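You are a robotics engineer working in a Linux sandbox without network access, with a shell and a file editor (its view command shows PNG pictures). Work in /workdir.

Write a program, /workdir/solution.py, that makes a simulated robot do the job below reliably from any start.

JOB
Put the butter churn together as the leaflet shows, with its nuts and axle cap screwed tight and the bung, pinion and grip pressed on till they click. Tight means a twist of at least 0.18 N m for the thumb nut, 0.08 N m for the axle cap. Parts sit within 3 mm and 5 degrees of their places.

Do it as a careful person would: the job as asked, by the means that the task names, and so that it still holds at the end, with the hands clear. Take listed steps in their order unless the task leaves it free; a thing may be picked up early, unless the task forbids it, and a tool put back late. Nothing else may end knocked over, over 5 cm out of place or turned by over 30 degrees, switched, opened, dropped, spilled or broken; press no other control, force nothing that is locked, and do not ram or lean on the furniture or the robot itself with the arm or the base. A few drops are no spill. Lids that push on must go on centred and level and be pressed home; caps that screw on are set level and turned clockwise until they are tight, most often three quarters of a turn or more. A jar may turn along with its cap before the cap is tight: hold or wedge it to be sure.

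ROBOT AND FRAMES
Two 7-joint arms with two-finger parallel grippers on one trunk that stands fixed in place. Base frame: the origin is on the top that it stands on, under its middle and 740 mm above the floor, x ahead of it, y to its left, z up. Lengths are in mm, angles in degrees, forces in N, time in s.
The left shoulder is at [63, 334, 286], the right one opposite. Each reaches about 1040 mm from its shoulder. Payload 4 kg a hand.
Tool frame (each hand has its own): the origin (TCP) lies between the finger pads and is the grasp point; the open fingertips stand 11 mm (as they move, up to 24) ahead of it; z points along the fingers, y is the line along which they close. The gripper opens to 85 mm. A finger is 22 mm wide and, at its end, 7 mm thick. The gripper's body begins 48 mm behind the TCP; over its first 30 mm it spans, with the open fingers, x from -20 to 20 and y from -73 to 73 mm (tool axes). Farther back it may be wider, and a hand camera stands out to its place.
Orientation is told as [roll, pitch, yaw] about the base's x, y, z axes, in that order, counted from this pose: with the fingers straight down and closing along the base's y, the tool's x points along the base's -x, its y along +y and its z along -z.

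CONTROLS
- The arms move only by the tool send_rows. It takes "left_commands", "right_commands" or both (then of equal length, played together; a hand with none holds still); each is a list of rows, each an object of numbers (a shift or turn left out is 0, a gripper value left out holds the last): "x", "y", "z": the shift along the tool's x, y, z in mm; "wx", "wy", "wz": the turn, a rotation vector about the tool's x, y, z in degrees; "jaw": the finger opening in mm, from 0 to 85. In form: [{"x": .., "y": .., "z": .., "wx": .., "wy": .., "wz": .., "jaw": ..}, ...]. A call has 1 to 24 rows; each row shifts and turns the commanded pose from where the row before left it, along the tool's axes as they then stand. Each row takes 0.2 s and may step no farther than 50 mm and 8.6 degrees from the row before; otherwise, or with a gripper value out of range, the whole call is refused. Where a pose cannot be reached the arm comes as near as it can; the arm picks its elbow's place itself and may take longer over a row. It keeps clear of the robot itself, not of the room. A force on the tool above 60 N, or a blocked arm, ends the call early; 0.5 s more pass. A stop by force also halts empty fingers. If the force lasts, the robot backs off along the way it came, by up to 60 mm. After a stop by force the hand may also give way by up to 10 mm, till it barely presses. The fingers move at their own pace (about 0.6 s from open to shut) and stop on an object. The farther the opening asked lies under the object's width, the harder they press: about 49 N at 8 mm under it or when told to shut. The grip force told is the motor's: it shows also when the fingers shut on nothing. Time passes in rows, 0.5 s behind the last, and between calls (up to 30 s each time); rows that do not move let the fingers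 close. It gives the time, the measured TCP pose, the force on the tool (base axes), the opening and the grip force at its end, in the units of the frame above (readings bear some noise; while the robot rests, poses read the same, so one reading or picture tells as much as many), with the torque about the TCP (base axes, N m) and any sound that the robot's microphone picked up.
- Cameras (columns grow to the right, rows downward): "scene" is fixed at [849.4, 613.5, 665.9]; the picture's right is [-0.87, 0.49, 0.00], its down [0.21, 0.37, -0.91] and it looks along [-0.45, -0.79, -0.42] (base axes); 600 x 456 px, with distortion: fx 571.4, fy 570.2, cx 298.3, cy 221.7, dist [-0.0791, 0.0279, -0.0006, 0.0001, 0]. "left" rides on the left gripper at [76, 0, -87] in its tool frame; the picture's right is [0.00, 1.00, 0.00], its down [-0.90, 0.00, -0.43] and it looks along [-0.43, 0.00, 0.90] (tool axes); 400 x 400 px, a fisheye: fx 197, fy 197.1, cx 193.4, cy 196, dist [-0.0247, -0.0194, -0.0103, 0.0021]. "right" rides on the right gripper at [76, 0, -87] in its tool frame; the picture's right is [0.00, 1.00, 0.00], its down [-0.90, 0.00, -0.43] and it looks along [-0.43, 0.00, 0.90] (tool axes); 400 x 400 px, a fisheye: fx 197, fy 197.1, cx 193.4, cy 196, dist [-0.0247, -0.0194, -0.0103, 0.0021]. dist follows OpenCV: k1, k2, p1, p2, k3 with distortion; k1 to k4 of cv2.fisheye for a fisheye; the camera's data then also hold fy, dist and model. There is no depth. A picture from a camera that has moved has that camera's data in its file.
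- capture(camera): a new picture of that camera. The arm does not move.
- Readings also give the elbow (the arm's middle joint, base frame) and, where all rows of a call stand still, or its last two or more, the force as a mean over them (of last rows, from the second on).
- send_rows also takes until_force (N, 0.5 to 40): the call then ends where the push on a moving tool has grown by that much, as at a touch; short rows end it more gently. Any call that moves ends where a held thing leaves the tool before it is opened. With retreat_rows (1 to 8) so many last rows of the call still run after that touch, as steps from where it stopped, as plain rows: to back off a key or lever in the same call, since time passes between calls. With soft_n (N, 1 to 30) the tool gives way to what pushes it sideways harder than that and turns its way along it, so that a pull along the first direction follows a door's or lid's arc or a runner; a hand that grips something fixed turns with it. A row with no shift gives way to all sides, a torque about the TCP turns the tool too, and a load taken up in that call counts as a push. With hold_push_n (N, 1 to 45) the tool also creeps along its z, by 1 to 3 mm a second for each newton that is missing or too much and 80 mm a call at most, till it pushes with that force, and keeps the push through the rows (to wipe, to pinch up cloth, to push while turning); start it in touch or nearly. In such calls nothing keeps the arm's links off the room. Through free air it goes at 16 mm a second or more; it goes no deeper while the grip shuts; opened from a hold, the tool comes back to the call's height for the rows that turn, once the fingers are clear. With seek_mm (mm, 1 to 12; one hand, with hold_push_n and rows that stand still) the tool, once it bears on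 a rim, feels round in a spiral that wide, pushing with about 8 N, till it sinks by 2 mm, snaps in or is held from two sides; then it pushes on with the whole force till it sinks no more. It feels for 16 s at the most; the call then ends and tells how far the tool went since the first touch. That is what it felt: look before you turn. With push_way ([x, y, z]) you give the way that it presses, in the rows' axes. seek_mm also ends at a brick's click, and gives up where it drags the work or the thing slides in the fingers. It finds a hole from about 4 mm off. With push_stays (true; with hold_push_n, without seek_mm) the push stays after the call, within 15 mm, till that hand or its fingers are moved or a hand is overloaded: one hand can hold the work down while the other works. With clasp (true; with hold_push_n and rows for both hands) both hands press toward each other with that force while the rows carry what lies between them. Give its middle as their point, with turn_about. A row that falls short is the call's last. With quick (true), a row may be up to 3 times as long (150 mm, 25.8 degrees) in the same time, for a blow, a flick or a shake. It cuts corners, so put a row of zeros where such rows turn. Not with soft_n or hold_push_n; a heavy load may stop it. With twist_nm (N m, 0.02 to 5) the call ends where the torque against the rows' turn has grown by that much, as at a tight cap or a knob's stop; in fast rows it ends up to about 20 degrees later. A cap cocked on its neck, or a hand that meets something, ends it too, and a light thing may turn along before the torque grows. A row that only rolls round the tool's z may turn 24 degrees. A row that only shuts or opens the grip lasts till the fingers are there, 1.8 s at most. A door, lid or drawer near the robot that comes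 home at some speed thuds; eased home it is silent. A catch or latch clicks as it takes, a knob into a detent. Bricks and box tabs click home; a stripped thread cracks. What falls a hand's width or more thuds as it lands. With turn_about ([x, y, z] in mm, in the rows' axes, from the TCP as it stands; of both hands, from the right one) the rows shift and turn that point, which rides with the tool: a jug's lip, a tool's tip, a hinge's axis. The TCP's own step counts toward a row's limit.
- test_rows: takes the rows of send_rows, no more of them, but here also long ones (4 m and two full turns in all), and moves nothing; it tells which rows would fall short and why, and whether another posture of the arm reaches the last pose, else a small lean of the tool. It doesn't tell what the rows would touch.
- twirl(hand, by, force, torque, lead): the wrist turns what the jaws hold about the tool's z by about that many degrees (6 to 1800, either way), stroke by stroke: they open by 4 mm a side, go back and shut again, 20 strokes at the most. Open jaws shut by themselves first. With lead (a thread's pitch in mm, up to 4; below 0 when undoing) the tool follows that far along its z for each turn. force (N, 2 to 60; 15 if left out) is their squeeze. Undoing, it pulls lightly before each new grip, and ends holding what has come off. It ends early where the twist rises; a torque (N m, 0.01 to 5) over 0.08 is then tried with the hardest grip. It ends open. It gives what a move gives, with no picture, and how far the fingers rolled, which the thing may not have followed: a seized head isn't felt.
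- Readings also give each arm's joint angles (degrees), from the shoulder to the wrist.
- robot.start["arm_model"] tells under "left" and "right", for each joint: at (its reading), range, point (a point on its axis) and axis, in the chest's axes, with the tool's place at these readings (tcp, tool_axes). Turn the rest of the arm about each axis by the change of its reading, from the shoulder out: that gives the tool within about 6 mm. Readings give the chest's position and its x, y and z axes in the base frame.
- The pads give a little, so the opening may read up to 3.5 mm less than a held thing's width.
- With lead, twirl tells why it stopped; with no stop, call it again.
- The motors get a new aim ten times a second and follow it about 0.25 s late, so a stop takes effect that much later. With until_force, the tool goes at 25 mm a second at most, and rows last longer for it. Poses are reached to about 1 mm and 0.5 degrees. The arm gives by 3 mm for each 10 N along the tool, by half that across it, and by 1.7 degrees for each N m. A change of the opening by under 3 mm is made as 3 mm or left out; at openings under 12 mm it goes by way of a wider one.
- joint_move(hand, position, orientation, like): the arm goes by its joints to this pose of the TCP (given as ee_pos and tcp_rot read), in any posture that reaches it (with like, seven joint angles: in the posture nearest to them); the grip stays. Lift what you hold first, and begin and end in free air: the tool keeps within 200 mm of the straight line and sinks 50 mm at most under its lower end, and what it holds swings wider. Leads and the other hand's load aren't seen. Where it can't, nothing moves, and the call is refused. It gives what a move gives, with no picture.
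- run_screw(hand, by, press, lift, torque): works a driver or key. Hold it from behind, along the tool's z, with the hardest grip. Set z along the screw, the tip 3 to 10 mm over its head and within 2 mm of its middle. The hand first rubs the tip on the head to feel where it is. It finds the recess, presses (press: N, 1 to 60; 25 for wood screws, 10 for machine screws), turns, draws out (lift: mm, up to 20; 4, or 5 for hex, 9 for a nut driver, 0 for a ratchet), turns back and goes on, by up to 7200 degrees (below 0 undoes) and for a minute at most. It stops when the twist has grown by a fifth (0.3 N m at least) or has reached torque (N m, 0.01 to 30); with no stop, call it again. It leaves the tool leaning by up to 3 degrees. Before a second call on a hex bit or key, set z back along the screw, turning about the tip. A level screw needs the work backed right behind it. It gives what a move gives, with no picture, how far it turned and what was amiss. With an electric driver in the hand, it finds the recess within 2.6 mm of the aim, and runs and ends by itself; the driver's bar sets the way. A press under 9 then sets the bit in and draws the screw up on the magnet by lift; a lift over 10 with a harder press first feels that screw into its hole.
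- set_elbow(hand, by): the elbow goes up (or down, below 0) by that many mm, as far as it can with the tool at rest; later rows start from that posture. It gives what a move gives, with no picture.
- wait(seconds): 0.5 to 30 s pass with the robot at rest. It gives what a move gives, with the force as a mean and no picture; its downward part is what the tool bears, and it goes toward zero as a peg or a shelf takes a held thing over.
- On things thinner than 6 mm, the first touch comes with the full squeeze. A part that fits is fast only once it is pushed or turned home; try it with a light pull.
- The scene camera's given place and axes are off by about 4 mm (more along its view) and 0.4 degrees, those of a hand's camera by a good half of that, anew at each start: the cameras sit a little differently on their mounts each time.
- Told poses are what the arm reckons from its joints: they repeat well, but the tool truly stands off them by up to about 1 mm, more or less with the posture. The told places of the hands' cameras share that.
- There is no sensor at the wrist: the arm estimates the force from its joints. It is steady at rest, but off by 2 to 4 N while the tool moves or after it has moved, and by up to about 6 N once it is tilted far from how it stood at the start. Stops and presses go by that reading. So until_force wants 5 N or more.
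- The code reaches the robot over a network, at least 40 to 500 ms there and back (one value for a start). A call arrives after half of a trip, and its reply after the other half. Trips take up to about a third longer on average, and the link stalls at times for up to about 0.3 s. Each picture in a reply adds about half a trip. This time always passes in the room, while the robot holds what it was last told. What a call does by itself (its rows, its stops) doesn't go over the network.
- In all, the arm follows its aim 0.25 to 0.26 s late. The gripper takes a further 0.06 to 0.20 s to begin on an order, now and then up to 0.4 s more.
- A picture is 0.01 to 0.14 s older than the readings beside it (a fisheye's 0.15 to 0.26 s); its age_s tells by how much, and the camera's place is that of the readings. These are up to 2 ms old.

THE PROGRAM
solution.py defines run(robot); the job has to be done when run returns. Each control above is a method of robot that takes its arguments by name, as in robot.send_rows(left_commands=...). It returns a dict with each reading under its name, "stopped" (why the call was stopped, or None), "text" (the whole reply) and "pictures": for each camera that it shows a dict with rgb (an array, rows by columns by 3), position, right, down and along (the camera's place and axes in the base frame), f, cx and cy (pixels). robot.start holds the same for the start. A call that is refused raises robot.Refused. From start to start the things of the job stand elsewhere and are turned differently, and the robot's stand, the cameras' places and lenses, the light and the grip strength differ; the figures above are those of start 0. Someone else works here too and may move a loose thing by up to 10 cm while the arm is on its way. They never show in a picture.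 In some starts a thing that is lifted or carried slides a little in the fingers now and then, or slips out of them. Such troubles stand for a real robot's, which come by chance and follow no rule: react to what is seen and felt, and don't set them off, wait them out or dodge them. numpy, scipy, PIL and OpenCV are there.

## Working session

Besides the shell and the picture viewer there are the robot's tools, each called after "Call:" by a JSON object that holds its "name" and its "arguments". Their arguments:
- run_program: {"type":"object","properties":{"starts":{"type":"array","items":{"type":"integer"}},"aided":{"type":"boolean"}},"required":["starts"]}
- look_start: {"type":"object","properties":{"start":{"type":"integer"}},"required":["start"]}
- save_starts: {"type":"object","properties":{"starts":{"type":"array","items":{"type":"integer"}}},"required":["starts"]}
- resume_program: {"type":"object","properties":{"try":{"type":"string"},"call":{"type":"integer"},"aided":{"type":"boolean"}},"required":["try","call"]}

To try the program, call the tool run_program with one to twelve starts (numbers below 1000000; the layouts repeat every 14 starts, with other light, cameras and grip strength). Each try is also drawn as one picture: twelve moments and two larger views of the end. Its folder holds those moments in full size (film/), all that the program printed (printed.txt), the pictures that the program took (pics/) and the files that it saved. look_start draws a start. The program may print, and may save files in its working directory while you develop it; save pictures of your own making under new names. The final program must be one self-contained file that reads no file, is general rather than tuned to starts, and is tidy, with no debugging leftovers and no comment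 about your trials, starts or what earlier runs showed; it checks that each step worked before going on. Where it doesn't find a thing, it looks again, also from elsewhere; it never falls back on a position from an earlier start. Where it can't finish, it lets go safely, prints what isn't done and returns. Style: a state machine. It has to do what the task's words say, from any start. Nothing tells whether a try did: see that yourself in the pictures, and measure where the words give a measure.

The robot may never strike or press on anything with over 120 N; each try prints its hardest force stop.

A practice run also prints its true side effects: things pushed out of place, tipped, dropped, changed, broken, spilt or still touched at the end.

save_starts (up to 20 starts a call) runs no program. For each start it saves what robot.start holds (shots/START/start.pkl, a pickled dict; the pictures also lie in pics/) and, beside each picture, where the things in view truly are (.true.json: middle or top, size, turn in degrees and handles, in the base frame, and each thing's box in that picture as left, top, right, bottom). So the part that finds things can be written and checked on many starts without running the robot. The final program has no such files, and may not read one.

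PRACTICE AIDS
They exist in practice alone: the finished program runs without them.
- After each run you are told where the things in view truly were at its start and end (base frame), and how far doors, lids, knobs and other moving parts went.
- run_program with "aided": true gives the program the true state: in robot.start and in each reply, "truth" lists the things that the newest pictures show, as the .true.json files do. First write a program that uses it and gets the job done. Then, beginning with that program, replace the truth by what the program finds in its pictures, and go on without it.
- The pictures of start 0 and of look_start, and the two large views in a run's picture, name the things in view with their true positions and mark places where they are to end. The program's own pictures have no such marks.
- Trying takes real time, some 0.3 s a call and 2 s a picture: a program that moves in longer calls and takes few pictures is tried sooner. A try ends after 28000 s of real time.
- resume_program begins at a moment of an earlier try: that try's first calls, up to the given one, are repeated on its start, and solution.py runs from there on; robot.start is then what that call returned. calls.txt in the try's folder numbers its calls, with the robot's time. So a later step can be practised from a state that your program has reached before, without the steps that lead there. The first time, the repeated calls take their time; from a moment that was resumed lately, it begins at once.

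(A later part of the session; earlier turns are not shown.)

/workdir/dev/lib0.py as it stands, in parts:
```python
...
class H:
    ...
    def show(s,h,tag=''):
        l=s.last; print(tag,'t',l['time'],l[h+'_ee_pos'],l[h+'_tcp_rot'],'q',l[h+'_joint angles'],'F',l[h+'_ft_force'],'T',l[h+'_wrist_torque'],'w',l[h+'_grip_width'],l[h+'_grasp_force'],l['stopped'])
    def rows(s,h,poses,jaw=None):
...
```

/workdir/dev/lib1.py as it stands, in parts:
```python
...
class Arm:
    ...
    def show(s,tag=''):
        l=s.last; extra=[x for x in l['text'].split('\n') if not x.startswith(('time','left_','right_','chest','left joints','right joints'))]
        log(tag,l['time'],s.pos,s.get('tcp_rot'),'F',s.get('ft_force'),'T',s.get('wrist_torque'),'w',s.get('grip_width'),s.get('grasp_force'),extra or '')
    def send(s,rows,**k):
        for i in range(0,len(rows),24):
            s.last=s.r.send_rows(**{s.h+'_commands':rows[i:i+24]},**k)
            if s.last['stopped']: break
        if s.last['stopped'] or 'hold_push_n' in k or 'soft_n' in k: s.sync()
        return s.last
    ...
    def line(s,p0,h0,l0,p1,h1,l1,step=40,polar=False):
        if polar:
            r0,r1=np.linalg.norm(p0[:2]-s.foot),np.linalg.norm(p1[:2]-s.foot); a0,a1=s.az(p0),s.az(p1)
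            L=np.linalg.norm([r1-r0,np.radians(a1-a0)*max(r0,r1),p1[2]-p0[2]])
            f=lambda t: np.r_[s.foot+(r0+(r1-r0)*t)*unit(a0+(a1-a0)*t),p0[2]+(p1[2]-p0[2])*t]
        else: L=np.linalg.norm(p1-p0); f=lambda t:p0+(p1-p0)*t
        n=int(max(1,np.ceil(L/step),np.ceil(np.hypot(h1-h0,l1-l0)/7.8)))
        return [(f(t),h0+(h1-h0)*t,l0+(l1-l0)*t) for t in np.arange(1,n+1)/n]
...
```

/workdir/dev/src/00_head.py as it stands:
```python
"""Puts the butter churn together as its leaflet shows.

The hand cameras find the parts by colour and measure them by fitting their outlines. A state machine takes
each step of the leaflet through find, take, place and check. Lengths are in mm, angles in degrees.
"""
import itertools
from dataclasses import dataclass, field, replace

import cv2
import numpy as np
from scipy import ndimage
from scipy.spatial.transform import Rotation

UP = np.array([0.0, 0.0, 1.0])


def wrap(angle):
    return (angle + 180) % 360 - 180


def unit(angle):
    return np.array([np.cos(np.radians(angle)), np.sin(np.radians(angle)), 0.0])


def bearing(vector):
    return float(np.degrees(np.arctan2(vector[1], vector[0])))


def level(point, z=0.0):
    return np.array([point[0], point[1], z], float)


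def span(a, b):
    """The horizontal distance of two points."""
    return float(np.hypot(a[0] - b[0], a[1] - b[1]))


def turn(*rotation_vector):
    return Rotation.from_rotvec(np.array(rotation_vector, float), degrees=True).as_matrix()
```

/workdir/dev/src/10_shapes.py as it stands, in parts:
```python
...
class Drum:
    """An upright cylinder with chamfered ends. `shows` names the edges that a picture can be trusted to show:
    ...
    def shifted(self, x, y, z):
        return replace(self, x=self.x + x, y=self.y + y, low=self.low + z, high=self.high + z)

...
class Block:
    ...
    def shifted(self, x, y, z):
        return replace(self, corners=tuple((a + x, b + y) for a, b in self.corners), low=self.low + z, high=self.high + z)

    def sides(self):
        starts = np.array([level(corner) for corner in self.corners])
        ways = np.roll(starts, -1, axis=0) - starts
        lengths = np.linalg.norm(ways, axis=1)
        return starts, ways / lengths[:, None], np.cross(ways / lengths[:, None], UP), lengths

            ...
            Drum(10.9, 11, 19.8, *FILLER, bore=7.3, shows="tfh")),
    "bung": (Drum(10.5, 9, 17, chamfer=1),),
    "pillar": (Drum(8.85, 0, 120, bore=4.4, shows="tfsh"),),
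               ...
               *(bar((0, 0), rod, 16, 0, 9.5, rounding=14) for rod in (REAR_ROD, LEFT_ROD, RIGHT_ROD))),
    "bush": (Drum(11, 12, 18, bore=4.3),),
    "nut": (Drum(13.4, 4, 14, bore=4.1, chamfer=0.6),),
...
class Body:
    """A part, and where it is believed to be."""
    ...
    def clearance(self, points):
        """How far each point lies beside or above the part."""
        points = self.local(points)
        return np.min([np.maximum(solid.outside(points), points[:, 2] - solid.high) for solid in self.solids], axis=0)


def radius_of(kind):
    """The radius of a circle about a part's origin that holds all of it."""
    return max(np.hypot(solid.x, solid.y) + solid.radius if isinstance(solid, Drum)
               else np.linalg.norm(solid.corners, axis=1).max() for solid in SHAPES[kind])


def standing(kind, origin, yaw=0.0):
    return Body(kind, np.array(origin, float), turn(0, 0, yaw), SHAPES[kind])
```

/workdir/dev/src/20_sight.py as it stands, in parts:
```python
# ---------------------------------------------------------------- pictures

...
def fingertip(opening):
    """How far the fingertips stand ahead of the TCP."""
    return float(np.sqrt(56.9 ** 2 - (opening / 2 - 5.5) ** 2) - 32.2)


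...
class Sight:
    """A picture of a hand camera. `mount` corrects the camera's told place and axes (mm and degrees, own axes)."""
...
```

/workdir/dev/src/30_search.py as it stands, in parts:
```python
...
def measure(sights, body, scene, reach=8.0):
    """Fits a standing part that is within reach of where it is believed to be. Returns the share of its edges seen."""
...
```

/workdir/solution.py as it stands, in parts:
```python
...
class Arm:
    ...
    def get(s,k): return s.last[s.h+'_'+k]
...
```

```bash
cd /workdir; dev/LL 011 | cut -c1-220 | grep -v 'grabbed' | sed -n 1,22p;  dev/LL 013 | cut -c1-220 | grep -v 'grabbed\|hand yaw' | sed -n 3,24p; dev/LL 012 | cut -c1-220 | grep -v 'grabbed\|hand yaw' | sed -n 18,40p
```

```text
jaw 40 173.2 [ 254.9 -381.3 145. ] [-0.2 0.0 -174.9] F [0.1 1.2 0.0] T [-0.28 0.01 0.03] w 40.0 0.1 
jaw 0 185.0 [ 111.9 -601.3 45. ] [-0.1 -7.8 -153.1] F [0.1 -0.5 1.2] T [0.09 0.05 -0.02] w 20.8 39.6 
 TRUE bung [286.0 -378.0 149.0] yaw 96.0 tilt 0 [140.0 157.0] 
down [ 290.3 -377.6 144. ] 193.5 [ 290.5 -377.5 163. ] [0.1 -8.1 -175.0] F [0.4 -0.6 0.8] T [0.14 0.14 0.08] w 20.8 40.1 ["stopped in row 8 FORCE
 TRUE bung [287.0 -378.0 137.0] yaw 96.0 tilt 0 [129.0 146.0] 
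push 15 seek None 195.2 [ 290.5 -377.5 162.9] [0.1 -8.1 -175.0] F [-2.2 -0.4 14.6] T [0.15 0.23 0.08] w 20.8 39.3 
 TRUE bung [287.0 -378.0 137.0] yaw 96.0 tilt 0 [129.0 146.0] 
push 30 seek None 196.8 [ 290.4 -378. 156.9] [0.2 -8.3 -175.0] F [-4.7 -0.5 22.6] T [-0.1 0.25 0.08] w 20.8 39.9 ['heard: snap']
 TRUE bung [286.0 -378.0 132.0] yaw 96.0 tilt 0 [123.0 140.0] 
push 45 seek None 198.4 [ 290.7 -377.8 155. ] [0.1 -8.3 -175.0] F [-6.4 2.7 44.1] T [-0.13 0.41 0.05] w 20.8 39.7 
 TRUE bung [287.0 -378.0 131.0] yaw 96.0 tilt 1 [122.0 139.0] 
jaw 36 200.4 [ 290.2 -378.1 154.9] [0.1 -8.3 -175.0] F [0.3 1.5 2.1] T [-0.14 -0.13 0.03] w 36.4 0.1 
 TRUE bung [286.0 -378.0 131.0] yaw 96.0 tilt 0 [122.0 139.0] 
 TRUE lid [256.0 -381.0 122.0] yaw 95.0 tilt 0 [109.0 134.0] 
jaw 0 209.6 [ 107.3 -694.8 139.1] [-0.1 -11.9 97.7] F [-0.4 0.4 1.9] T [-0.01 -0.1 -0.05] w 17.9 40.4 
{'pillar' [190.0 -386.0 260.0]  'yaw': -155.0 'tilt': 0 [200.0 320.0]}
down [ 195. -386.4 289.9] 221.1 [ 194.4 -385.6 288.6] [0.3 -12.0 -174.9] F [-0.2 0.4 0.6] T [0.0 -0.06 0.03] w 17.9 40.0 
{'pillar' [190.0 -386.0 220.0]  'yaw': -155.0 'tilt': 1 [160.0 280.0]}
down [ 195. -386.4 139.9] 227.6 [ 193.4 -386. 148.7] [0.2 -12.0 -174.9] F [0.0 0.7 0.7] T [0.0 0.07 0.06] w 17.9 39.9 ["stopped in row 22 FORCE
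{'pillar' [189.0 -386.0 80.0]  'yaw': -155.0 'tilt': 0 [20.0 140.0]}
jaw 34 228.7 [ 194.2 -386.5 148.8] [0.2 -12.1 -174.9] F [0.1 0.5 -0.3] T [-0.05 0.04 0.01] w 33.5 0.1 
jaw 0 238.9 [ 83. -645. 139.1] [-0.1 0.0 94.1] F [0.5 -0.7 1.1] T [0.04 0.09 -0.04] w 17.9 39.6 
jaw 0 563.3 [ 391.2 -364.6 37.8] [0.1 -0.1 173.8] F [1.5 -1.9 -0.3] T [0.38 0.17 -0.03] w 19.5 40.0 
 TRUE pinion [256.0 -382.0 194.0] yaw 115.0 tilt 0 [183.0 206.0] 
down [ 254.9 -382. 190.4] 573.2 [ 255.9 -381.7 198. ] [-0.2 0.2 -174.9] F [0.2 -1.0 0.4] T [0.12 0.02 0.04] w 19.5 39.7 ["stopped in row 13 FORCE
 TRUE pinion [256.0 -381.0 172.0] yaw 115.0 tilt 0 [160.0 183.0] 
 TRUE dasher [256.0 -381.0 101.0] yaw -99.0 tilt 0 [26.0 175.0] 
push 15 seek None 574.8 [ 257.2 -382.2 197.6] [-0.3 0.5 -174.9] F [-0.5 0.2 13.3] T [0.16 0.03 0.09] w 19.5 40.0 
 TRUE pinion [257.0 -382.0 172.0] yaw 114.0 tilt 0 [160.0 183.0] 
 TRUE dasher [256.0 -381.0 100.0] yaw -99.0 tilt 0 [26.0 175.0] 
push 30 seek None 576.5 [ 257.8 -382.1 194.1] [-0.3 0.6 -175.0] F [-2.0 -0.6 28.2] T [0.3 0.13 -0.04] w 19.2 39.3 
 TRUE pinion [257.0 -382.0 171.0] yaw 113.0 tilt 0 [160.0 183.0] 
 TRUE dasher [256.0 -381.0 100.0] yaw -100.0 tilt 1 [25.0 175.0] 
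push 45 seek None 578.1 [ 257.7 -382.2 192.8] [-0.4 0.4 -175.0] F [-5.7 0.4 42.7] T [0.43 0.23 -0.1] w 19.2 39.6 ['heard: snap']
 TRUE pinion [257.0 -382.0 170.0] yaw 113.0 tilt 1 [159.0 182.0] 
 TRUE dasher [256.0 -381.0 100.0] yaw -100.0 tilt 1 [25.0 175.0] 
jaw 36 580.1 [ 257.4 -382. 193. ] [-0.4 0.3 -175.0] F [-0.8 -2.6 0.0] T [0.46 -0.15 -0.04] w 36.4 0.1 
 TRUE pinion [256.0 -381.0 171.0] yaw 113.0 tilt 0 [159.0 182.0] 
 TRUE dasher [256.0 -381.0 101.0] yaw -100.0 tilt 0 [26.0 175.0] 
 TRUE wheel [295.0 -230.0 12.0] yaw 90.0 tilt 0 [0.0 24.0] 
jaw 0 588.4 [ 295.1 -229.6 33.8] [-0.1 0.0 179.8] F [0.8 -0.5 4.0] T [0.12 -0.05 0.07] w 22.1 39.7 
 TRUE wheel [190.0 -388.0 212.0] yaw 95.0 tilt 0 [200.0 224.0] 
down [ 190.2 -387.8 184.2] 600.4 [ 190. -386.9 210.6] [-0.1 0.1 -175.3] F [-1.5 -0.5 -1.8] T [0.13 -0.27 -0.08] w 22.1 39.7 ["stopped in row 14 FORCE
 TRUE wheel [190.0 -387.0 189.0] yaw 95.0 tilt 0 [177.0 201.0] 
jaw 36 343.6 [ 256.6 -381.2 174.7] [0.4 0.1 -175.0] F [1.2 0.1 -0.6] T [0.12 0.09 0.08] w 35.6 0.1 
 TRUE bush [255.0 -381.0 149.0] yaw 95.0 tilt 0 [140.0 158.0] 
 TRUE lid [256.0 -381.0 122.0] yaw 95.0 tilt 0 [109.0 134.0] 
 TRUE jar [255.0 -381.0 68.0] yaw 94.0 tilt 0 [20.0 115.0] 
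 TRUE dasher [256.0 -381.0 101.0] yaw -99.0 tilt 0 [26.0 175.0] 
jaw 0 351.9 [ 326.2 -527.7 27.4] [0.1 0.2 143.3] F [1.1 -0.9 4.0] T [0.15 0.14 0.0] w 28.1 39.9 
{'thumb nut' [285.0 -317.0 177.0]  'yaw': 121.0 'tilt': 1 [170.0 185.0]}
down [ 286. -317.1 172.8] 361.4 [ 285. -316.4 184.6] [-0.1 0.2 -174.9] F [1.6 -1.5 1.8] T [0.31 0.18 0.12] w 28.1 39.9 ["stopped in row 10 FORCE
{'thumb nut' [285.0 -316.0 164.0]  'yaw': 120.0 'tilt': 0 [157.0 171.0]}
push 6 seek None 363.1 [ 285. -316.4 184.6] [0.0 0.2 -174.8] F [2.2 1.2 3.7] T [0.21 0.23 0.12] w 27.6 39.5 
{'thumb nut' [285.0 -316.0 164.0]  'yaw': 120.0 'tilt': 0 [157.0 171.0]}
twirl 425.9 [ 284.9 -316.3 181.5] [-0.2 0.0 35.0] F [0.0 -0.8 1.2] T [0.08 0.02 -0.06] w 41.6 0.0 ['fingers rolled: 870.0' 'strokes: 6']
{'thumb nut' [285.0 -316.0 161.0]  'yaw': -31.0 'tilt': 0 [154.0 168.0]}
 TRUE base [245.0 -382.0 96.0] yaw 95.0 tilt 0 [0.0 192.0] 
jaw 42 426.7 [ 284.9 -316.3 181.5] [-0.2 0.0 35.0] F [-0.1 -1.0 1.1] T [0.1 0.01 -0.06] w 41.6 0.1 
jaw 0 440.7 [ 392.1 -493.4 27.1] [-0.4 0.1 153.9] F [3.1 0.7 1.5] T [-0.1 0.47 0.05] w 28.1 40.5 
{'thumb nut' [295.0 -441.0 177.0]  'yaw': 130.0 'tilt': 1 [170.0 185.0]}
down [ 295. -441.1 173. ] 451.0 [ 296. -440.4 189. ] [0.0 0.2 -174.8] F [-0.6 -0.5 0.8] T [0.2 -0.1 -0.09] w 28.1 40.0 ["stopped in row 7 FORCE
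{'thumb nut' [296.0 -440.0 169.0]  'yaw': 130.0 'tilt': 1 [162.0 177.0]}
push 6 seek None 452.6 [ 295.4 -440.3 185.9] [-0.2 0.3 -174.8] F [1.6 2.2 2.4] T [0.23 -0.03 0.01] w 27.6 39.8 
{'thumb nut' [295.0 -440.0 166.0]  'yaw': 131.0 'tilt': 1 [159.0 173.0]}
twirl 516.4 [ 295.2 -440.1 181.8] [-0.7 -0.4 -4.7] F [-0.1 0.7 2.2] T [-0.05 0.03 -0.04] w 41.6 0.0 ['fingers rolled: 910.0' 'strokes: 6']
{'thumb nut' [295.0 -440.0 161.0]  'yaw': -56.0 'tilt': 0 [154.0 168.0]}
```

```bash
cd /workdir; python3 - <<'E'
import re
p='dev/src/10_shapes.py'; s=open(p).read()
s=s.replace('"bung": (Drum(10.5, 9, 17, chamfer=1),),','"bung": (Drum(10.3, 9, 17, chamfer=0.4),),').replace('"bush": (Drum(11, 12, 18, bore=4.3),),','"bush": (Drum(10.9, 12.5, 18, bore=3.7),),')
open(p,'w').write(s)
p='dev/src/00_head.py'; s=open(p).read()
s=s.replace('dataclass, field, replace','dataclass, replace')
open(p,'w').write(s)
E
cat > dev/src/40_arm.py <<'E'
# ---------------------------------------------------------------- arms

CRUISE = 215.0  # Whatever hangs no lower than this passes over everything on the table.
ROW_KEYS = ("x", "y", "z", "wx", "wy", "wz")


class Trouble(Exception):
    """A step did not go as it should."""


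@dataclass(frozen=True)
class Pose:
    """A place of the TCP. The heading is the way from it to the hand's camera; the lean tips the wrist that way."""
    point: np.ndarray
    heading: float
    lean: float = 0.0

    @property
    def axes(self):
        return turn(0, 0, self.heading) @ turn(180, 0, 0) @ turn(0, -self.lean, 0)

    def moved(self, shift):
        return replace(self, point=self.point + shift)

    def at_least(self, z):
        return self.moved(UP * max(z - self.point[2], 0))


class Link:
    """Calls the robot, and keeps its newest readings and whether it heard a click."""

    def __init__(self, robot):
        self.robot, self.readings, self.clicked = robot, robot.start, False

    def call(self, control, **arguments):
        try:
            reply = getattr(self.robot, control)(**arguments)
        except self.robot.Refused as refusal:
            raise Trouble(f"{control} was refused: {refusal}") from refusal
        if control != "capture":
            self.readings = reply
            heard = [line for line in reply["text"].splitlines() if line.startswith("heard")]
            self.clicked |= any(word in line for line in heard for word in ("snap", "click"))
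        return reply


class Arm:
    """One arm, with the part that it holds. `hold` is that part's origin and axes in the tool's frame."""

    def __init__(self, link, hand):
        self.link, self.hand = link, hand
        self.side = 1 if hand == "left" else -1
        self.shoulder = np.array([60.0, 330.0 * self.side, 286.0])
        self.mount = np.zeros(6)
        self.part = self.hold = None

    def read(self, name):
        return np.array(self.link.readings[f"{self.hand}_{name}"], float)

    @property
    def point(self):
        return self.read("ee_pos")

    @property
    def axes(self):
        return Rotation.from_euler("xyz", self.read("tcp_rot"), degrees=True).as_matrix() @ turn(0, 180, 0)

    @property
    def opening(self):
        return float(self.read("grip_width"))

    @property
    def pose(self):
        about = self.azimuth(self.point) - self.side * self.read("joint angles")[6]
        heading = about + wrap(bearing(self.axes[:, 1]) + 90 - about)
        return Pose(self.point, heading, -float(np.degrees(np.arcsin(self.axes[2, 0]))))

    def azimuth(self, point):
        return bearing(point - self.shoulder)

    def around(self, azimuth, radius, z):
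        return level(self.shoulder, z) + radius * unit(azimuth)

    def reaches(self, pose):
        wrist = pose.point - 309 * pose.axes[:, 2]
        roll = pose.heading - self.azimuth(pose.point)
        return 246 < np.linalg.norm(wrist - self.shoulder) < 735 and abs(roll) < 135

    def send(self, rows, **options):
        """Plays rows, and tells whether they ended early. Only a stop that was asked for is no trouble."""
        for first in range(0, len(rows), 24):
            stopped = self.link.call("send_rows", **{f"{self.hand}_commands": rows[first:first + 24]}, **options)["stopped"]
            if self.part:
                self.part.origin, self.part.axes = self.point + self.axes @ self.hold[0], self.axes @ self.hold[1]
                if self.opening < 2:
                    raise Trouble(f"the {self.part.kind} is no longer between the fingers")
            if stopped and not options:
                raise Trouble(stopped)
            if stopped:
                return True
        return False

    def follow(self, poses, gain=1.0, jaw=None, **options):
        rows, point, axes = [], self.point, self.axes
        for pose in poses:
            step = np.r_[(pose.point - point) @ axes, Rotation.from_matrix(axes.T @ pose.axes).as_rotvec(degrees=True)]
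            rows.append({**dict(zip(ROW_KEYS, (gain * step).tolist())), **({} if jaw is None else {"jaw": jaw})})
            point, axes = pose.point, pose.axes
        return self.send(rows, **options)

    def way(self, start, end, pace=35.0, curved=False):
        """Poses from start to end, along a line or curved round the arm's own column."""
        ends = np.array([(*pose.point, self.azimuth(pose.point), span(pose.point, self.shoulder), pose.heading, pose.lean)
                         for pose in (start, end)])
        change = ends[1] - ends[0]
        swing = np.radians(change[3]) * ends[:, 4].max()
        length = np.linalg.norm((change[2], change[4], swing) if curved else change[:3])
        count = int(max(length / pace, np.hypot(*change[5:]) / 7.5)) + 1
        return [Pose(self.around(row[3], row[4], row[2]) if curved else row[:3], row[5], row[6])
                for row in np.linspace(*ends, count + 1)[1:]]

    def go(self, goal, pace=35.0, **options):
        return self.follow(self.way(self.pose, goal, pace), **options)

    def rise(self, height, pace=35.0):
        self.go(self.pose.moved(UP * height), pace)

    def travel(self, goal, jaw=None):
        """Goes up, over everything, and down to the goal."""
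        hang = self.point[2] - self.part.origin[2] if self.part else fingertip(0)
        start = self.pose
        up, over = start.at_least(CRUISE + hang), goal.at_least(CRUISE + hang)
        self.follow(self.way(start, up) + self.way(up, over, curved=True), jaw=jaw)
        self.follow(self.way(self.pose, over) + self.way(over, goal, 25))

    def settle(self, goal, within=0.4):
        """Creeps up on a pose till the readings agree with it."""
        for _ in range(7):
            miss = goal.point - self.point
            askew = np.degrees(Rotation.from_matrix(self.axes.T @ goal.axes).magnitude())
            if np.hypot(*miss[:2]) < within and abs(miss[2]) < 2 * within and askew < within:
                return
            self.go(goal, 20, gain=0.6 if np.linalg.norm(miss) < 2.5 else 1.0)
        if np.linalg.norm(goal.point - self.point) > 3:
            raise Trouble(f"the {self.hand} hand does not get to {goal.point.round()}")

    def lower(self, depth, pace=2.5, force=7.0):
        """Goes straight down, and tells whether it touched something."""
        count = int(depth / pace) + 1
        return self.send([dict(zip(ROW_KEYS, (-UP @ self.axes * depth / count).tolist()))] * count, until_force=force)

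    def push(self, force, rows=({},) * 5, **options):
        """Bears straight down with a force."""
        self.send(list(rows), hold_push_n=force, push_way=(-UP @ self.axes).tolist(), **options)

    def jaw(self, opening):
        self.send([{"jaw": opening}])

    def take_hold(self, part):
        self.part, self.hold = part, (self.axes.T @ (part.origin - self.point), self.axes.T @ part.axes)

    def let_go(self, opening):
        self.part = None
        self.jaw(opening)

    def pose_for(self, origin, heading):
        """The pose that brings the held part's origin to a place."""
        pose = Pose(origin, heading, self.lean)
        return pose.moved(-pose.axes @ self.hold[0])

    def look(self):
        self.send([{}])
        picture = self.link.call("capture", camera=self.hand)["pictures"][self.hand]
        return Sight(picture, self.point, self.axes, self.opening, self.mount)
E
```

```text
(no output)
```

```bash
cd /workdir; python3 - <<'E'
p='dev/src/40_arm.py'; s=open(p).read()
s=s.replace('''    def take_hold(self, part):
        self.part, self.hold = part, (self.axes.T @ (part.origin - self.point), self.axes.T @ part.axes)
''','''    def take_hold(self, part, axes):
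        self.part, self.hold = part, ((part.origin - self.point) @ axes, axes.T @ part.axes)
''').replace('''        """The pose that brings the held part's origin to a place."""
        pose = Pose(origin, heading, self.lean)
''','''        """The pose that stands the held part upright at a place."""
        pose = Pose(origin, heading, -float(np.degrees(np.arcsin(self.hold[1][0, 2]))))
''')
open(p,'w').write(s)
E
cat > dev/src/50_plan.py <<'E'
# ---------------------------------------------------------------- grasps and steps

@dataclass(frozen=True)
class Grasp:
    """How a part is held: the fingertips' height over its foot, the width they meet, how wide they open for it,
    and where they grip, counted along and across the heading. A keyed part is gripped square to its front."""
    tips: float
    width: float
    opening: float
    spot: tuple = (0.0, 0.0)
    keyed: bool = False

    def pose(self, origin, heading, lean=0.0):
        pad = origin + turn(0, 0, heading) @ level(self.spot, self.tips + 8)
        pose = Pose(pad, heading, lean)
        return pose.moved(-pose.axes[:, 2] * (fingertip(self.width) - 8))


GRASPS = {
    "jar": Grasp(67, 5.2, 25, spot=(0, 46.3)), "dasher": Grasp(127, 7.5, 25), "lid": Grasp(12.5, 23.9, 40, keyed=True),
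    "bung": Grasp(10, 20.8, 35), "pillar": Grasp(105, 17.9, 33), "bridge": Grasp(2, 16.1, 32, spot=(-30, 0), keyed=True),
    "bush": Grasp(12, 22.1, 36), "nut": Grasp(3.5, 28, 42), "pinion": Grasp(11.5, 19.5, 34),
    "wheel": Grasp(10.2, 22.1, 34, keyed=True), "cap": Grasp(6, 23.1, 38), "grip": Grasp(20, 19.5, 35),
}


@dataclass(frozen=True)
class Step:
    """A step of the leaflet: a part goes onto a spot of another. The heights are those of its foot where it first
    meets the churn, where it comes to rest, and where it is home after pressing or screwing."""
    kind: str
    onto: str
    spot: tuple
    meets: float
    rests: float
    home: float
    pressed: bool = False
    torque: float = 0.0
    leans: tuple = (0,)
    heading: float = 0.0


MIDDLE = (0.0, 0.0)
LEAFLET = (
    Step("jar", "base", MIDDLE, 25, 20, 20),
    Step("dasher", "jar", MIDDLE, 115, 26, 26, leans=(0, 6, 12)),
    Step("lid", "dasher", MIDDLE, 175, 109, 109),
    Step("bung", "lid", FILLER, 129, 129, 122, pressed=True, leans=(0, 5, 10)),
    Step("pillar", "base", REAR_ROD, 192, 20, 20, leans=(12,)),
    Step("pillar", "base", LEFT_ROD, 163, 20, 20, leans=(0, 6, 12)),
    Step("pillar", "base", RIGHT_ROD, 163, 20, 20, leans=(0, 6, 12)),
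    Step("bridge", "base", MIDDLE, 192, 140, 140),
    Step("bush", "dasher", MIDDLE, 175, 140, 140, leans=(0, 5, 10)),
    Step("nut", "base", LEFT_ROD, 163, 157, 150, torque=0.3),
    Step("nut", "base", RIGHT_ROD, 163, 157, 150, torque=0.3),
    Step("pinion", "base", MIDDLE, 175, 160, 159, pressed=True),
    Step("wheel", "base", REAR_ROD, 192, 159, 159),
    Step("cap", "base", REAR_ROD, 192, 183, 178, torque=0.16),
    Step("grip", "wheel", CRANK_PIN, 183, 168, 167, pressed=True, heading=-50),
)
IN_RACK = {"dasher": ((RACK_DASHER,), 10), "bung": ((RACK_BUNG,), 11), "pillar": (RACK_PILLARS, 10), "bush": ((RACK_BUSH,), 11)}
WITH_PLAY = ("jar", "dasher", "lid", "bung", "wheel", "grip")
COLUMNS = [Body("column", np.array([60.0, y, 0.0]), np.eye(3), (Drum(56, 0, 400),)) for y in (-330, 330)]


def hand_points(opening):
    """Points all over the underside of the hand, in the tool's frame."""
    tip, half = fingertip(opening), opening / 2
    slabs = [((-11, 11), (half, half + 7), tip), ((-11, 11), (half, half + 11), tip - 19),
             ((-14, 14), (half, half + 19), tip - 35), ((-20, 20), (0, half + 30), tip - 46), ((-20, 20), (0, 68), -48),
             ((45, 102), (0, 24), -66)]
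    points = [box(*(np.linspace(low, high, 2 + int((high - low) / 8)) for low, high in sides), (z,)) for *sides, z in slabs]
    points += [[level(radius * unit(angle), z) for angle in range(0, 181, 10)]
               for radius, z in ((28, -80), (40, -84), (42, -112), (47, -140), (47, -175))]
    points = np.vstack(points)
    return np.vstack([points, points * (1, -1, 1)])


def plan_grasp(arm, part, obstacles, leans):
    """The pose with the most room from which to take a part, with its cost, or None."""
    grasp, outward = GRASPS[part.kind], arm.azimuth(part.origin)
    hand = hand_points(grasp.opening)
    headings = [outward + wrap(part.yaw - outward)] if grasp.keyed else outward + np.arange(-120, 121, 10)
    best = None
    for heading, lean in itertools.product(headings, leans):
        pose = grasp.pose(part.origin, heading, lean)
        room = min(body.clearance(pose.point + hand @ pose.axes.T).min() for body in obstacles + COLUMNS)
        cost = 2 * max(12 - room, 0) + 0.02 * abs(heading - outward) + 0.5 * abs(lean)
        if arm.reaches(pose) and room > 4 and (best is None or cost < best[0]):
            best = cost, pose
    return best


def free_spot(part, obstacles):
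    """A place on the table near the part that has room all round."""
    spots = box(np.arange(200, 431, 10), np.arange(-680, -119, 10), (0,))
    room = np.min([body.clearance(spots) - (55 if body.top > 60 else 0) for body in obstacles], axis=0)
    room -= radius_of(part.kind)
    return spots[np.argmax(np.minimum(room, 32) - 0.02 * np.linalg.norm(spots - part.origin, axis=1))]


def pull_needed(base, arm):
    """How far the base has to come forward for the arm to work upright over the rear rod and the crank pin."""
    for pull in range(0, 49):
        rod, pin = (span(base.at(np.add(REAR_ROD, (pull, aside))), arm.shoulder) for aside in (0, CRANK_PIN[1]))
        if rod >= 134 and pin >= 120:
            break
    return pull
E
cat > dev/src/60_job.py <<'E'
# ---------------------------------------------------------------- the job

# The least colour score and the least share of edges with which a part counts as found.
EVIDENCE = {"base": (0.45, 0.3), "rack": (0.42, 0.35), "bridge": (0.55, 0.35), "wheel": (0.6, 0.35), "lid": (0.6, 0.42),
            "nut": (0.55, 0.3), "pinion": (0.62, 0.3), "cap": (0.52, 0.3), "grip": (0.6, 0.3), "bung": (0.5, 0.3),
            "bush": (0.45, 0.3), "jar": (0.0, 0.37)}
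PARKED = {"left": Pose(np.array([330.0, 130.0, 330.0]), -35), "right": Pose(np.array([250.0, -620.0, 330.0]), -55)}
LOOKOUTS = {
    "right": [Pose(np.array(point, float), heading) for point, heading in (
        ((161, -520, 290), -62), ((272, -367, 290), -65), ((272, -367, 290), -10), ((272, -367, 290), 45), ((245, -185, 290), 38))],
    "left": [Pose(np.array([190.0, -150.0, 280.0]), heading) for heading in (-60, 0, 40)],
}
MOUNT_SPREAD = (3, 3, 3, 0.3, 0.3, 0.3)
TRIES = 6


def area_round(point, reach):
    return tuple((middle - reach, middle + reach) for middle in point[:2])


class Job:
    """The state machine. Each state is a method that returns the next one."""

    def __init__(self, robot):
        self.link = Link(robot)
        self.left, self.right = Arm(self.link, "left"), Arm(self.link, "right")
        self.arm = self.left
        self.steps = list(LEAFLET)
        self.loose, self.churn = [], {}
        self.part, self.clearing, self.troubles = None, False, 0

    def run(self):
        state = self.survey
        while state:
            try:
                state = state()
            except Trouble as trouble:
                print(f"{state.__name__}: {trouble}")
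                self.troubles += 1
                state = self.recover if self.troubles < TRIES + 3 else None

    @property
    def step(self):
        return self.steps[0]

    @property
    def base(self):
        return self.churn["base"]

    def scene(self, without=None):
        return [body for body in (*self.loose, *self.churn.values()) if body is not without]

    def use(self, arm):
        """Gets the other arm out of the way."""
        if arm is not self.arm:
            self.arm.travel(PARKED[self.arm.hand])
            self.arm = arm

    # ------------------------------------------------------------ seeing

    def look_round(self):
        sights = []
        for pose in LOOKOUTS[self.arm.hand]:
            self.arm.travel(pose)
            sights.append(self.arm.look())
        return sights

    def locate(self, kind, sights, area=TABLE, foot=0.0):
        """Adds the likeliest part of a kind that is not yet known to the loose parts, and returns it."""
        least_score, least_shown = EVIDENCE[kind]
        found = []
        for score, body in search(sights, kind, area, foot):
            taken = any(other.clearance(body.at(MIDDLE, 1)[None])[0] < 4 for other in self.scene() if not foot)
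            if score > least_score and not taken:
                shown = measure(sights, body, self.scene())
                if shown > least_shown:
                    found.append((score + 2 * shown, body))
        if found:
            self.loose.append(max(found, key=lambda entry: entry[0])[1])
            return self.loose[-1]
        return None

    def fill_rack(self, rack):
        for kind, (spots, foot) in IN_RACK.items():
            self.loose += [standing(kind, rack.at(spot, foot), rack.yaw) for spot in spots]

    def calibrate(self, sights):
        """Learns how the camera sits on the hand from parts that are seen from several sides."""
        marks = [body for body in self.scene() if body.kind in ("base", "wheel", "bridge")]
        for _ in range(2):
            fit(sights, {body: {"x": 5, "y": 5, "yaw": 3, "swell": 0.3} for body in marks}, self.scene(),
                mount_spread=MOUNT_SPREAD)

    def track(self, sights, reach=4.0):
        """Measures the base anew. What stands on it goes with it."""
        origin, axes = self.base.origin, self.base.axes
        held = [self.arm.part] if self.arm.part else []
        shown = measure(sights, self.base, self.scene() + held, reach)
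        if shown < 0.2:
            self.base.origin, self.base.axes = origin, axes
            raise Trouble("the base is not where it was")
        for body in self.churn.values():
            if body is not self.base:
                body.origin = self.base.origin + self.base.axes @ ((body.origin - origin) @ axes)
                body.axes = self.base.axes @ axes.T @ body.axes

    def confirm(self, part, sight):
        """Measures a loose part from close by."""
        if part.origin[2] > 5:
            return part if measure([sight], part, self.scene(), 5) > 0.25 else None
        self.loose.remove(part)
        return self.locate(part.kind, [sight], area_round(part.origin, 20))

    def target(self, z):
        return level(self.churn[self.step.onto].at(self.step.spot), z)

    # ------------------------------------------------------------ getting ready

    def survey(self):
        self.use(self.right)
        sights = self.look_round()
        self.loose = []
        base = self.locate("base", sights)
        if not base:
            raise Trouble("the base is not to be seen")
        self.loose.remove(base)
        self.churn["base"] = base
        for kind in ("wheel", "bridge"):
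            self.locate(kind, sights)
        self.arm.travel(Pose(level(base.origin, 240), base.yaw))
        sights.append(self.arm.look())
        self.calibrate(sights)
        for kind in ("rack", "lid", "nut", "nut", "pinion", "cap", "grip"):
            body = self.locate(kind, sights)
            if body and kind == "rack":
                self.fill_rack(body)
        return self.make_room

    def make_room(self):
        """The base stands too near the right arm's column. Parts that lie in its way forward are set aside."""
        pull = pull_needed(self.base, self.right)
        if pull <= 2:
            return self.next_step
        pulled = standing("base", self.base.at((pull + 3, 0)), self.base.yaw)
        for part in self.loose:
            if part.kind in GRASPS and pulled.clearance(part.origin[None])[0] < radius_of(part.kind) + 3:
                self.part, self.clearing = part, True
                return self.take
        return self.pull_base

    def pull_base(self):
        """Draws the base forward with shut fingers inside its ring."""
        arm, forward = self.right, self.base.axes[:, 0]
        pull = pull_needed(self.base, arm)
        arm.travel(Pose(self.base.at((37, 0), 200), self.base.yaw, 15), jaw=0)
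        self.track([arm.look()])
        above = Pose(self.base.at((37, 0), 190), self.base.yaw, 15)
        arm.settle(above, 1)
        arm.lower(130, 5)
        arm.settle(above.moved(-132 * UP), 1)
        if not arm.lower(18) or abs(arm.point[2] - 46) > 2.5:
            raise Trouble("the fingers did not get into the base's ring")
        start = arm.pose
        for _ in range(12):
            gone = (arm.point - start.point) @ forward
            if gone > pull + 6:
                break
            arm.go(start.moved(forward * min(gone + 10, pull + 8)), 4)
        arm.go(arm.pose.moved(4 * UP - 15 * forward), 6)
        self.base.origin = self.base.origin + forward * max(gone - 6, 0)
        arm.go(Pose(self.base.at((40, 0), 70), start.heading, 15))
        arm.travel(Pose(level(self.base.origin, 240), self.base.yaw), jaw=40)
        self.track([arm.look()], 10)
        return self.make_room

    # ------------------------------------------------------------ one step of the leaflet

    def next_step(self):
        if not self.steps:
            return self.finish
        self.use(self.left if self.step.kind == "jar" else self.right)
        self.clearing = False
        parts = [part for part in self.loose if part.kind == self.step.kind]
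        if not parts:
            return self.find
        plans = [(plan_grasp(self.arm, part, self.scene(part), self.step.leans), part) for part in parts]
        plans = [(plan[0], part) for plan, part in plans if plan]
        self.clearing = not plans
        self.part = min(plans, key=lambda entry: entry[0])[1] if plans else parts[0]
        return self.take

    def find(self):
        sights = self.look_round()
        if not self.arm.mount.any():
            self.calibrate(sights)
        if not self.locate(self.step.kind, sights):
            raise Trouble(f"the {self.step.kind} is not to be seen")
        return self.next_step

    def take(self):
        arm, part, grasp = self.arm, self.part, GRASPS[self.part.kind]
        plan = plan_grasp(arm, part, self.scene(part), (0, 8, 14, 20) if self.clearing else self.step.leans)
        if not plan:
            raise Trouble(f"there is no room to grip the {part.kind}")
        pose = plan[1]
        hover = part.top + 16 - part.origin[2] - grasp.tips
        for height in (max(CRUISE - part.origin[2] - grasp.tips, hover), hover):
            if height > hover:
                arm.travel(pose.moved(height * UP), jaw=grasp.opening)
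            else:
                arm.go(pose.moved(height * UP), 20)
            part = self.part = self.confirm(part, arm.look())
            if not part:
                raise Trouble("the part is not where it was")
            heading = pose.heading + wrap(part.yaw - pose.heading) if grasp.keyed else pose.heading
            pose = grasp.pose(part.origin, heading, pose.lean)
        arm.settle(pose.moved(hover * UP), 1)
        if arm.lower(hover - 2, 5, 9) and arm.point[2] > pose.point[2] + 4:
            raise Trouble(f"the fingers met something over the {part.kind}")
        arm.settle(pose, 0.6)
        arm.jaw(0)
        if abs(arm.opening - grasp.width) > 2.5:
            raise Trouble(f"the fingers read {arm.opening} mm on the {part.kind}")
        self.note_hold(part, grasp)
        self.loose.remove(part)
        arm.rise(45 if part.kind == "pillar" else 25, 8)
        return self.set_aside if self.clearing else self.carry_jar if part.kind == "jar" else self.carry

    def note_hold(self, part, grasp):
        """The closing fingers centre the part between them, and square the bridge to them."""
        pose = self.arm.pose
        if part.kind == "bridge":
            part.axes = turn(0, 0, pose.heading)
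        across = unit(pose.heading + 90)
        part.origin = part.origin + across * ((pose.point - part.origin) @ across - grasp.spot[1])
        self.arm.take_hold(part, pose.axes)

    def set_aside(self):
        arm, part = self.arm, self.arm.part
        spot = free_spot(part, self.scene())
        pose = arm.pose_for(spot + 8 * UP, arm.azimuth(spot))
        arm.travel(pose)
        arm.settle(pose, 1)
        arm.lower(14)
        arm.let_go(GRASPS[part.kind].opening)
        self.loose.append(standing(part.kind, level(part.origin), part.yaw))
        arm.rise(50)
        return self.make_room if len(self.steps) == len(LEAFLET) else self.next_step

    def heading(self):
        """The hand's heading that turns the held part as the leaflet shows."""
        twist = wrap(self.arm.pose.heading - self.arm.part.yaw) if GRASPS[self.step.kind].keyed else 0
        return self.base.yaw + self.step.heading + twist

    def carry_jar(self):
        """The jar goes in sideways, between the rear and the left rod."""
        arm = self.arm
        gap = np.add(REAR_ROD, LEFT_ROD) / 2
        way_in = [self.base.at(gap + 75 * unit(121)[:2], 50), self.base.at(gap, 50), self.base.at(MIDDLE, 50)]
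        corner = np.array([way_in[0][0], max(arm.part.origin[1], way_in[0][1]), 50])
        arm.go(arm.pose_for(level(arm.part.origin, 50), arm.pose.heading))
        for point in (corner, way_in[0]):
            arm.go(arm.pose_for(point, self.heading()), 25)
        arm.settle(arm.pose_for(way_in[0], self.heading()), 1)
        for point in way_in[1:]:
            if arm.go(arm.pose_for(point, self.heading()), 5, until_force=9):
                raise Trouble("the jar met a rod")
        return self.aim

    def carry(self):
        self.arm.travel(self.arm.pose_for(self.target(self.step.meets + 22), self.heading()))
        return self.aim

    def aim(self):
        """Measures the churn and the held part in one picture, and sets the part right over its place."""
        arm, step = self.arm, self.step
        sight = arm.look()
        self.track([sight])
        fit([sight], {arm.part: {"x": 1, "swell": 0.2}}, self.scene(), arm.axes)
        arm.take_hold(arm.part, arm.axes)
        over = arm.pose_for(self.target(step.meets + 4), self.heading())
        arm.go(over, 10)
        arm.settle(over)
        return self.insert

    def insert(self):
        """Lowers the part till it rests. Where it catches on an edge, it is eased over it."""
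        arm, step = self.arm, self.step
        for attempt in range(6):
            touched = arm.lower(arm.part.origin[2] - step.rests + 4)
            if arm.part.origin[2] < step.rests + 2:
                break
            if attempt == 0:
                arm.push(8)
            elif step.kind in ("bridge", "wheel") and attempt % 2:
                pivot = (arm.part.at(REAR_ROD if step.kind == "bridge" else MIDDLE) - arm.point) @ arm.axes
                swing = 0.4 if step.kind == "bridge" else 1.2
                arm.push(8, [{}] * 2 + [{"wz": swing * way} for way in [1] * 4 + [-1] * 8 + [1] * 4], turn_about=pivot.tolist())
            else:
                arm.push(8, seek_mm=1 + attempt / 2)
            if arm.part.origin[2] < step.rests + 2:
                break
        else:
            raise Trouble(f"the {step.kind} stays {arm.part.origin[2] - step.rests:.0f} mm too high")
        return self.press if step.pressed else self.screw if step.torque else self.release

    def bear_down(self, limit):
        """Presses harder and harder till a click is heard or the fingers have sunk below a limit, then eases off."""
        arm = self.arm
        down = dict(zip(ROW_KEYS, (-1.5 * UP @ arm.axes).tolist()))
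        start, sent, idle = arm.point[2], 0.0, arm.read("ft_force")[2]
        while not self.link.clicked and arm.read("ft_force")[2] - idle < 50 and arm.point[2] > limit:
            arm.send([down, {}])
            sent += 1.5
        arm.rise(max(sent - (start - arm.point[2]), 0), 5)

    def press(self):
        arm, step = self.arm, self.step
        self.bear_down(arm.point[2] - (arm.part.origin[2] - step.home) - 4)
        if not self.link.clicked:
            raise Trouble(f"the {step.kind} did not click")
        return self.release

    def screw(self):
        arm, step = self.arm, self.step
        arm.push(6)
        arm.part = None
        for _ in range(5):
            if self.link.call("twirl", hand=arm.hand, by=720, force=25, torque=step.torque, lead=1.25)["stopped"]:
                return self.release
        raise Trouble(f"the {step.kind} does not get tight")

    def release(self):
        arm, step = self.arm, self.step
        arm.let_go(GRASPS[step.kind].opening)
        top = max(step.home + self.part.top - self.part.origin[2], step.meets if step.kind == "pillar" else 0)
        arm.rise(top + 22 + fingertip(arm.opening) - arm.point[2], 12)
        return self.check

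    def check(self):
        """Looks whether the part sits at its place, and makes it part of the churn."""
        step, sight = self.step, self.arm.look()
        part = standing(step.kind, self.target(step.home), self.part.yaw if step.kind in WITH_PLAY else self.base.yaw)
        self.churn["newest"] = part
        self.track([sight])
        del self.churn["newest"]
        play = 1.5 if step.kind in WITH_PLAY else 0.3
        freedoms = {"x": play, "y": play, "z": 0.5 if step.kind == "dasher" else 3, "swell": 0.2,
                    **({"yaw": 3} if step.kind in ("lid", "wheel") else {})}
        shown, _ = fit([sight], {part: freedoms}, self.scene())[0]
        if shown < 0.2 or abs(part.origin[2] - step.home) > 3:
            raise Trouble(f"the {step.kind} is not seen at its place")
        if step.kind in WITH_PLAY:
            self.churn[step.kind] = part
        else:
            self.base.solids += tuple(solid.shifted(*step.spot, step.home) for solid in part.solids)
        self.steps.pop(0)
        self.troubles, self.link.clicked = 0, False
        return self.next_step

    # ------------------------------------------------------------ trouble and the end

    def recover(self):
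        arm = self.arm
        if self.troubles >= TRIES or arm.part and arm.opening > 2:
            return self.finish
        arm.let_go(40)
        arm.go(arm.pose.at_least(CRUISE + 25))
        return self.next_step if "base" in self.churn else self.survey

    def finish(self):
        self.arm.let_go(45)
        self.arm.travel(PARKED[self.arm.hand])
        if self.steps:
            print("not done:", ", ".join(step.kind for step in self.steps))
        return None


def run(robot):
    Job(robot).run()
E
cat > dev/hooks.py <<'E'


# ================================================================ DEV HOOKS (not in the final program)
import pickle as _pk, time as _time
np.set_printoptions(precision=1, suppress=True, linewidth=220)
_LOG = open('log.txt', 'w'); _REC = []; _J = [None]; _TRUTH = [[]]; _STATE = ['']
_NAMES = ['axle cap', 'bearing bush', 'churn base', 'churn jar', 'churn lid', 'crank grip', 'filler bung', 'gear bridge', 'gear wheel', 'paddle dasher', 'pillar', 'pinion', 'thumb nut']
def _log(*a): print(*a, file=_LOG, flush=True)
def _now(): return _J[0].link.readings.get('time', 0)
def _true(body):
    best = None
    for t in _TRUTH[0]:
        if t['name'] in _NAMES and t['name'].split()[-1] == body.kind:
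            a = t['yaw'] - 90
            o = level(t['centre'], t['foot_top_z'][0]) + {'base': 10, 'bridge': 15}.get(body.kind, 0) * unit(a)
            if best is None or np.linalg.norm(o - body.origin) < np.linalg.norm(best[0] - body.origin): best = o, a, t['tilt']
    if best is None: return f'{body.kind} {body.origin} y{body.yaw:.1f}'
    return f'{body.kind} {body.origin} y{body.yaw:.1f} ERR {body.origin - best[0]}' + (f' dy{wrap(body.yaw - best[1]):.1f}' if body.kind in ('base', 'bridge', 'lid', 'wheel') else '') + (f' TILT {best[2]}' if best[2] else '')
_call = Link.call
def _call2(self, control, **k):
    r = _call(self, control, **k)
    if control == 'capture':
        _TRUTH[0] = r.get('truth', [])
    else:
        a = _J[0].arm; rows = k.get('left_commands') or k.get('right_commands') or []
        extra = [x.replace('the force on the tool changed by as much as was asked; the commanded pose now lies on the row\'s line as far along as the tool got', 'FORCE') for x in r['text'].split('\n') if not x.startswith(('time', 'left_', 'right_', 'chest'))]
        opts = {q: v for q, v in k.items() if not q.endswith('commands') and q not in ('push_way', 'turn_about', 'hand')}
        p = a.pose
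        _log(f"      . {r['time']} {control[:5]}{len(rows)} {opts or ''} {a.point} h{p.heading:.1f} l{p.lean:.1f} F{a.read('ft_force')} w{a.opening}", *extra)
    return r
Link.call = _call2
_look = Arm.look
def _look2(self):
    s = _look(self); j = _J[0]
    _REC.append(dict(tag=_STATE[0], kind=j.step.kind if j.steps else '', time=_now(), hand=self.hand, pic=s.picture, truth=_TRUTH[0], pos=s.tool_origin, rot=s.tool_axes, w=self.opening, mount=self.mount.copy(),
                     scene=[(b.kind, b.origin.copy(), b.axes.copy()) for b in j.scene()], held=self.part and (self.part.kind, self.part.origin.copy(), self.part.axes.copy()), left=len(j.steps)))
    _log(f'    look #{len(_REC) - 1}', _true(self.part) if self.part else '')
    return s
Arm.look = _look2
_fit = fit
def fit(sights, bodies, *a, **k):
    before = [b.origin.copy() for b in bodies]
    r = _fit(sights, bodies, *a, **k)
    for b, o, (s, n) in zip(bodies, before, r): _log(f'    fit {s:.2f}/{n} moved {b.origin - o}', _true(b))
    if k.get('mount_spread'): _log('    mount', np.round(sights[0].mount, 2).tolist())
    return r
_search = search
def search(sights, kind, *a):
    r = _search(sights, kind, *a); _log('    search', kind, [f'{s:.2f}@{b.origin[0]:.0f},{b.origin[1]:.0f}' for s, b in r]); return r
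def _wrap(name):
    f = getattr(Job, name)
    def g(self):
        _STATE[0] = name; t = _time.process_time()
        _log(f'{name} {self.step.kind if self.steps else ""} t={_now()}')
        try: return f(self)
        except Trouble as e:
            _log(f'  TROUBLE in {name}: {e}'); raise
        finally:
            if _time.process_time() - t > 3: _log(f'  cpu {_time.process_time() - t:.1f}')
    g.__name__ = name; setattr(Job, name, g)
for _n in STATES: _wrap(_n)
def run(robot):
    _J[0] = Job(robot)
    try: _J[0].run()
    finally:
        _log('END', _now(), 'left', len(_J[0].steps)); _pk.dump(_REC, open('data.pkl', 'wb'))
E
cat > dev/build.py <<'E'
import glob,sys,re
src='\n\n'.join(open(f).read().rstrip('\n')+'\n' for f in sorted(glob.glob('/workdir/dev/src/*.py')))
if 'final' not in sys.argv:
    job=open('/workdir/dev/src/60_job.py').read()
    names=set(re.findall(r'    def (\w+)\(self\):',job))-{'run','step','base','look_round','heading'}
    states=sorted(n for n in names if re.search(r'self\.'+n+r'\b(?!\()',job) and not re.search(r'@property\n    def '+n+r'\(',job))
    src+=f'\n\nSTATES = {states}\n'+open('/workdir/dev/hooks.py').read()
    for a in sys.argv[1:]: src+='\n'+open(a).read()
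open('/workdir/solution.py','w').write(src)
compile(src,'solution.py','exec'); print(len(src.splitlines()),'lines', states if 'final' not in sys.argv else '')
E
python3 dev/build.py; python3 -c "
import sys; sys.path.insert(0,'/workdir'); import os; os.chdir('/tmp'); import solution"; python3 -m pyflakes solution.py 2>&1 | head
```

```text
1264 lines ['aim', 'carry', 'carry_jar', 'check', 'find', 'finish', 'insert', 'make_room', 'next_step', 'press', 'pull_base', 'recover', 'release', 'screw', 'set_aside', 'survey', 'take']
python3.13: No module named pyflakes
```

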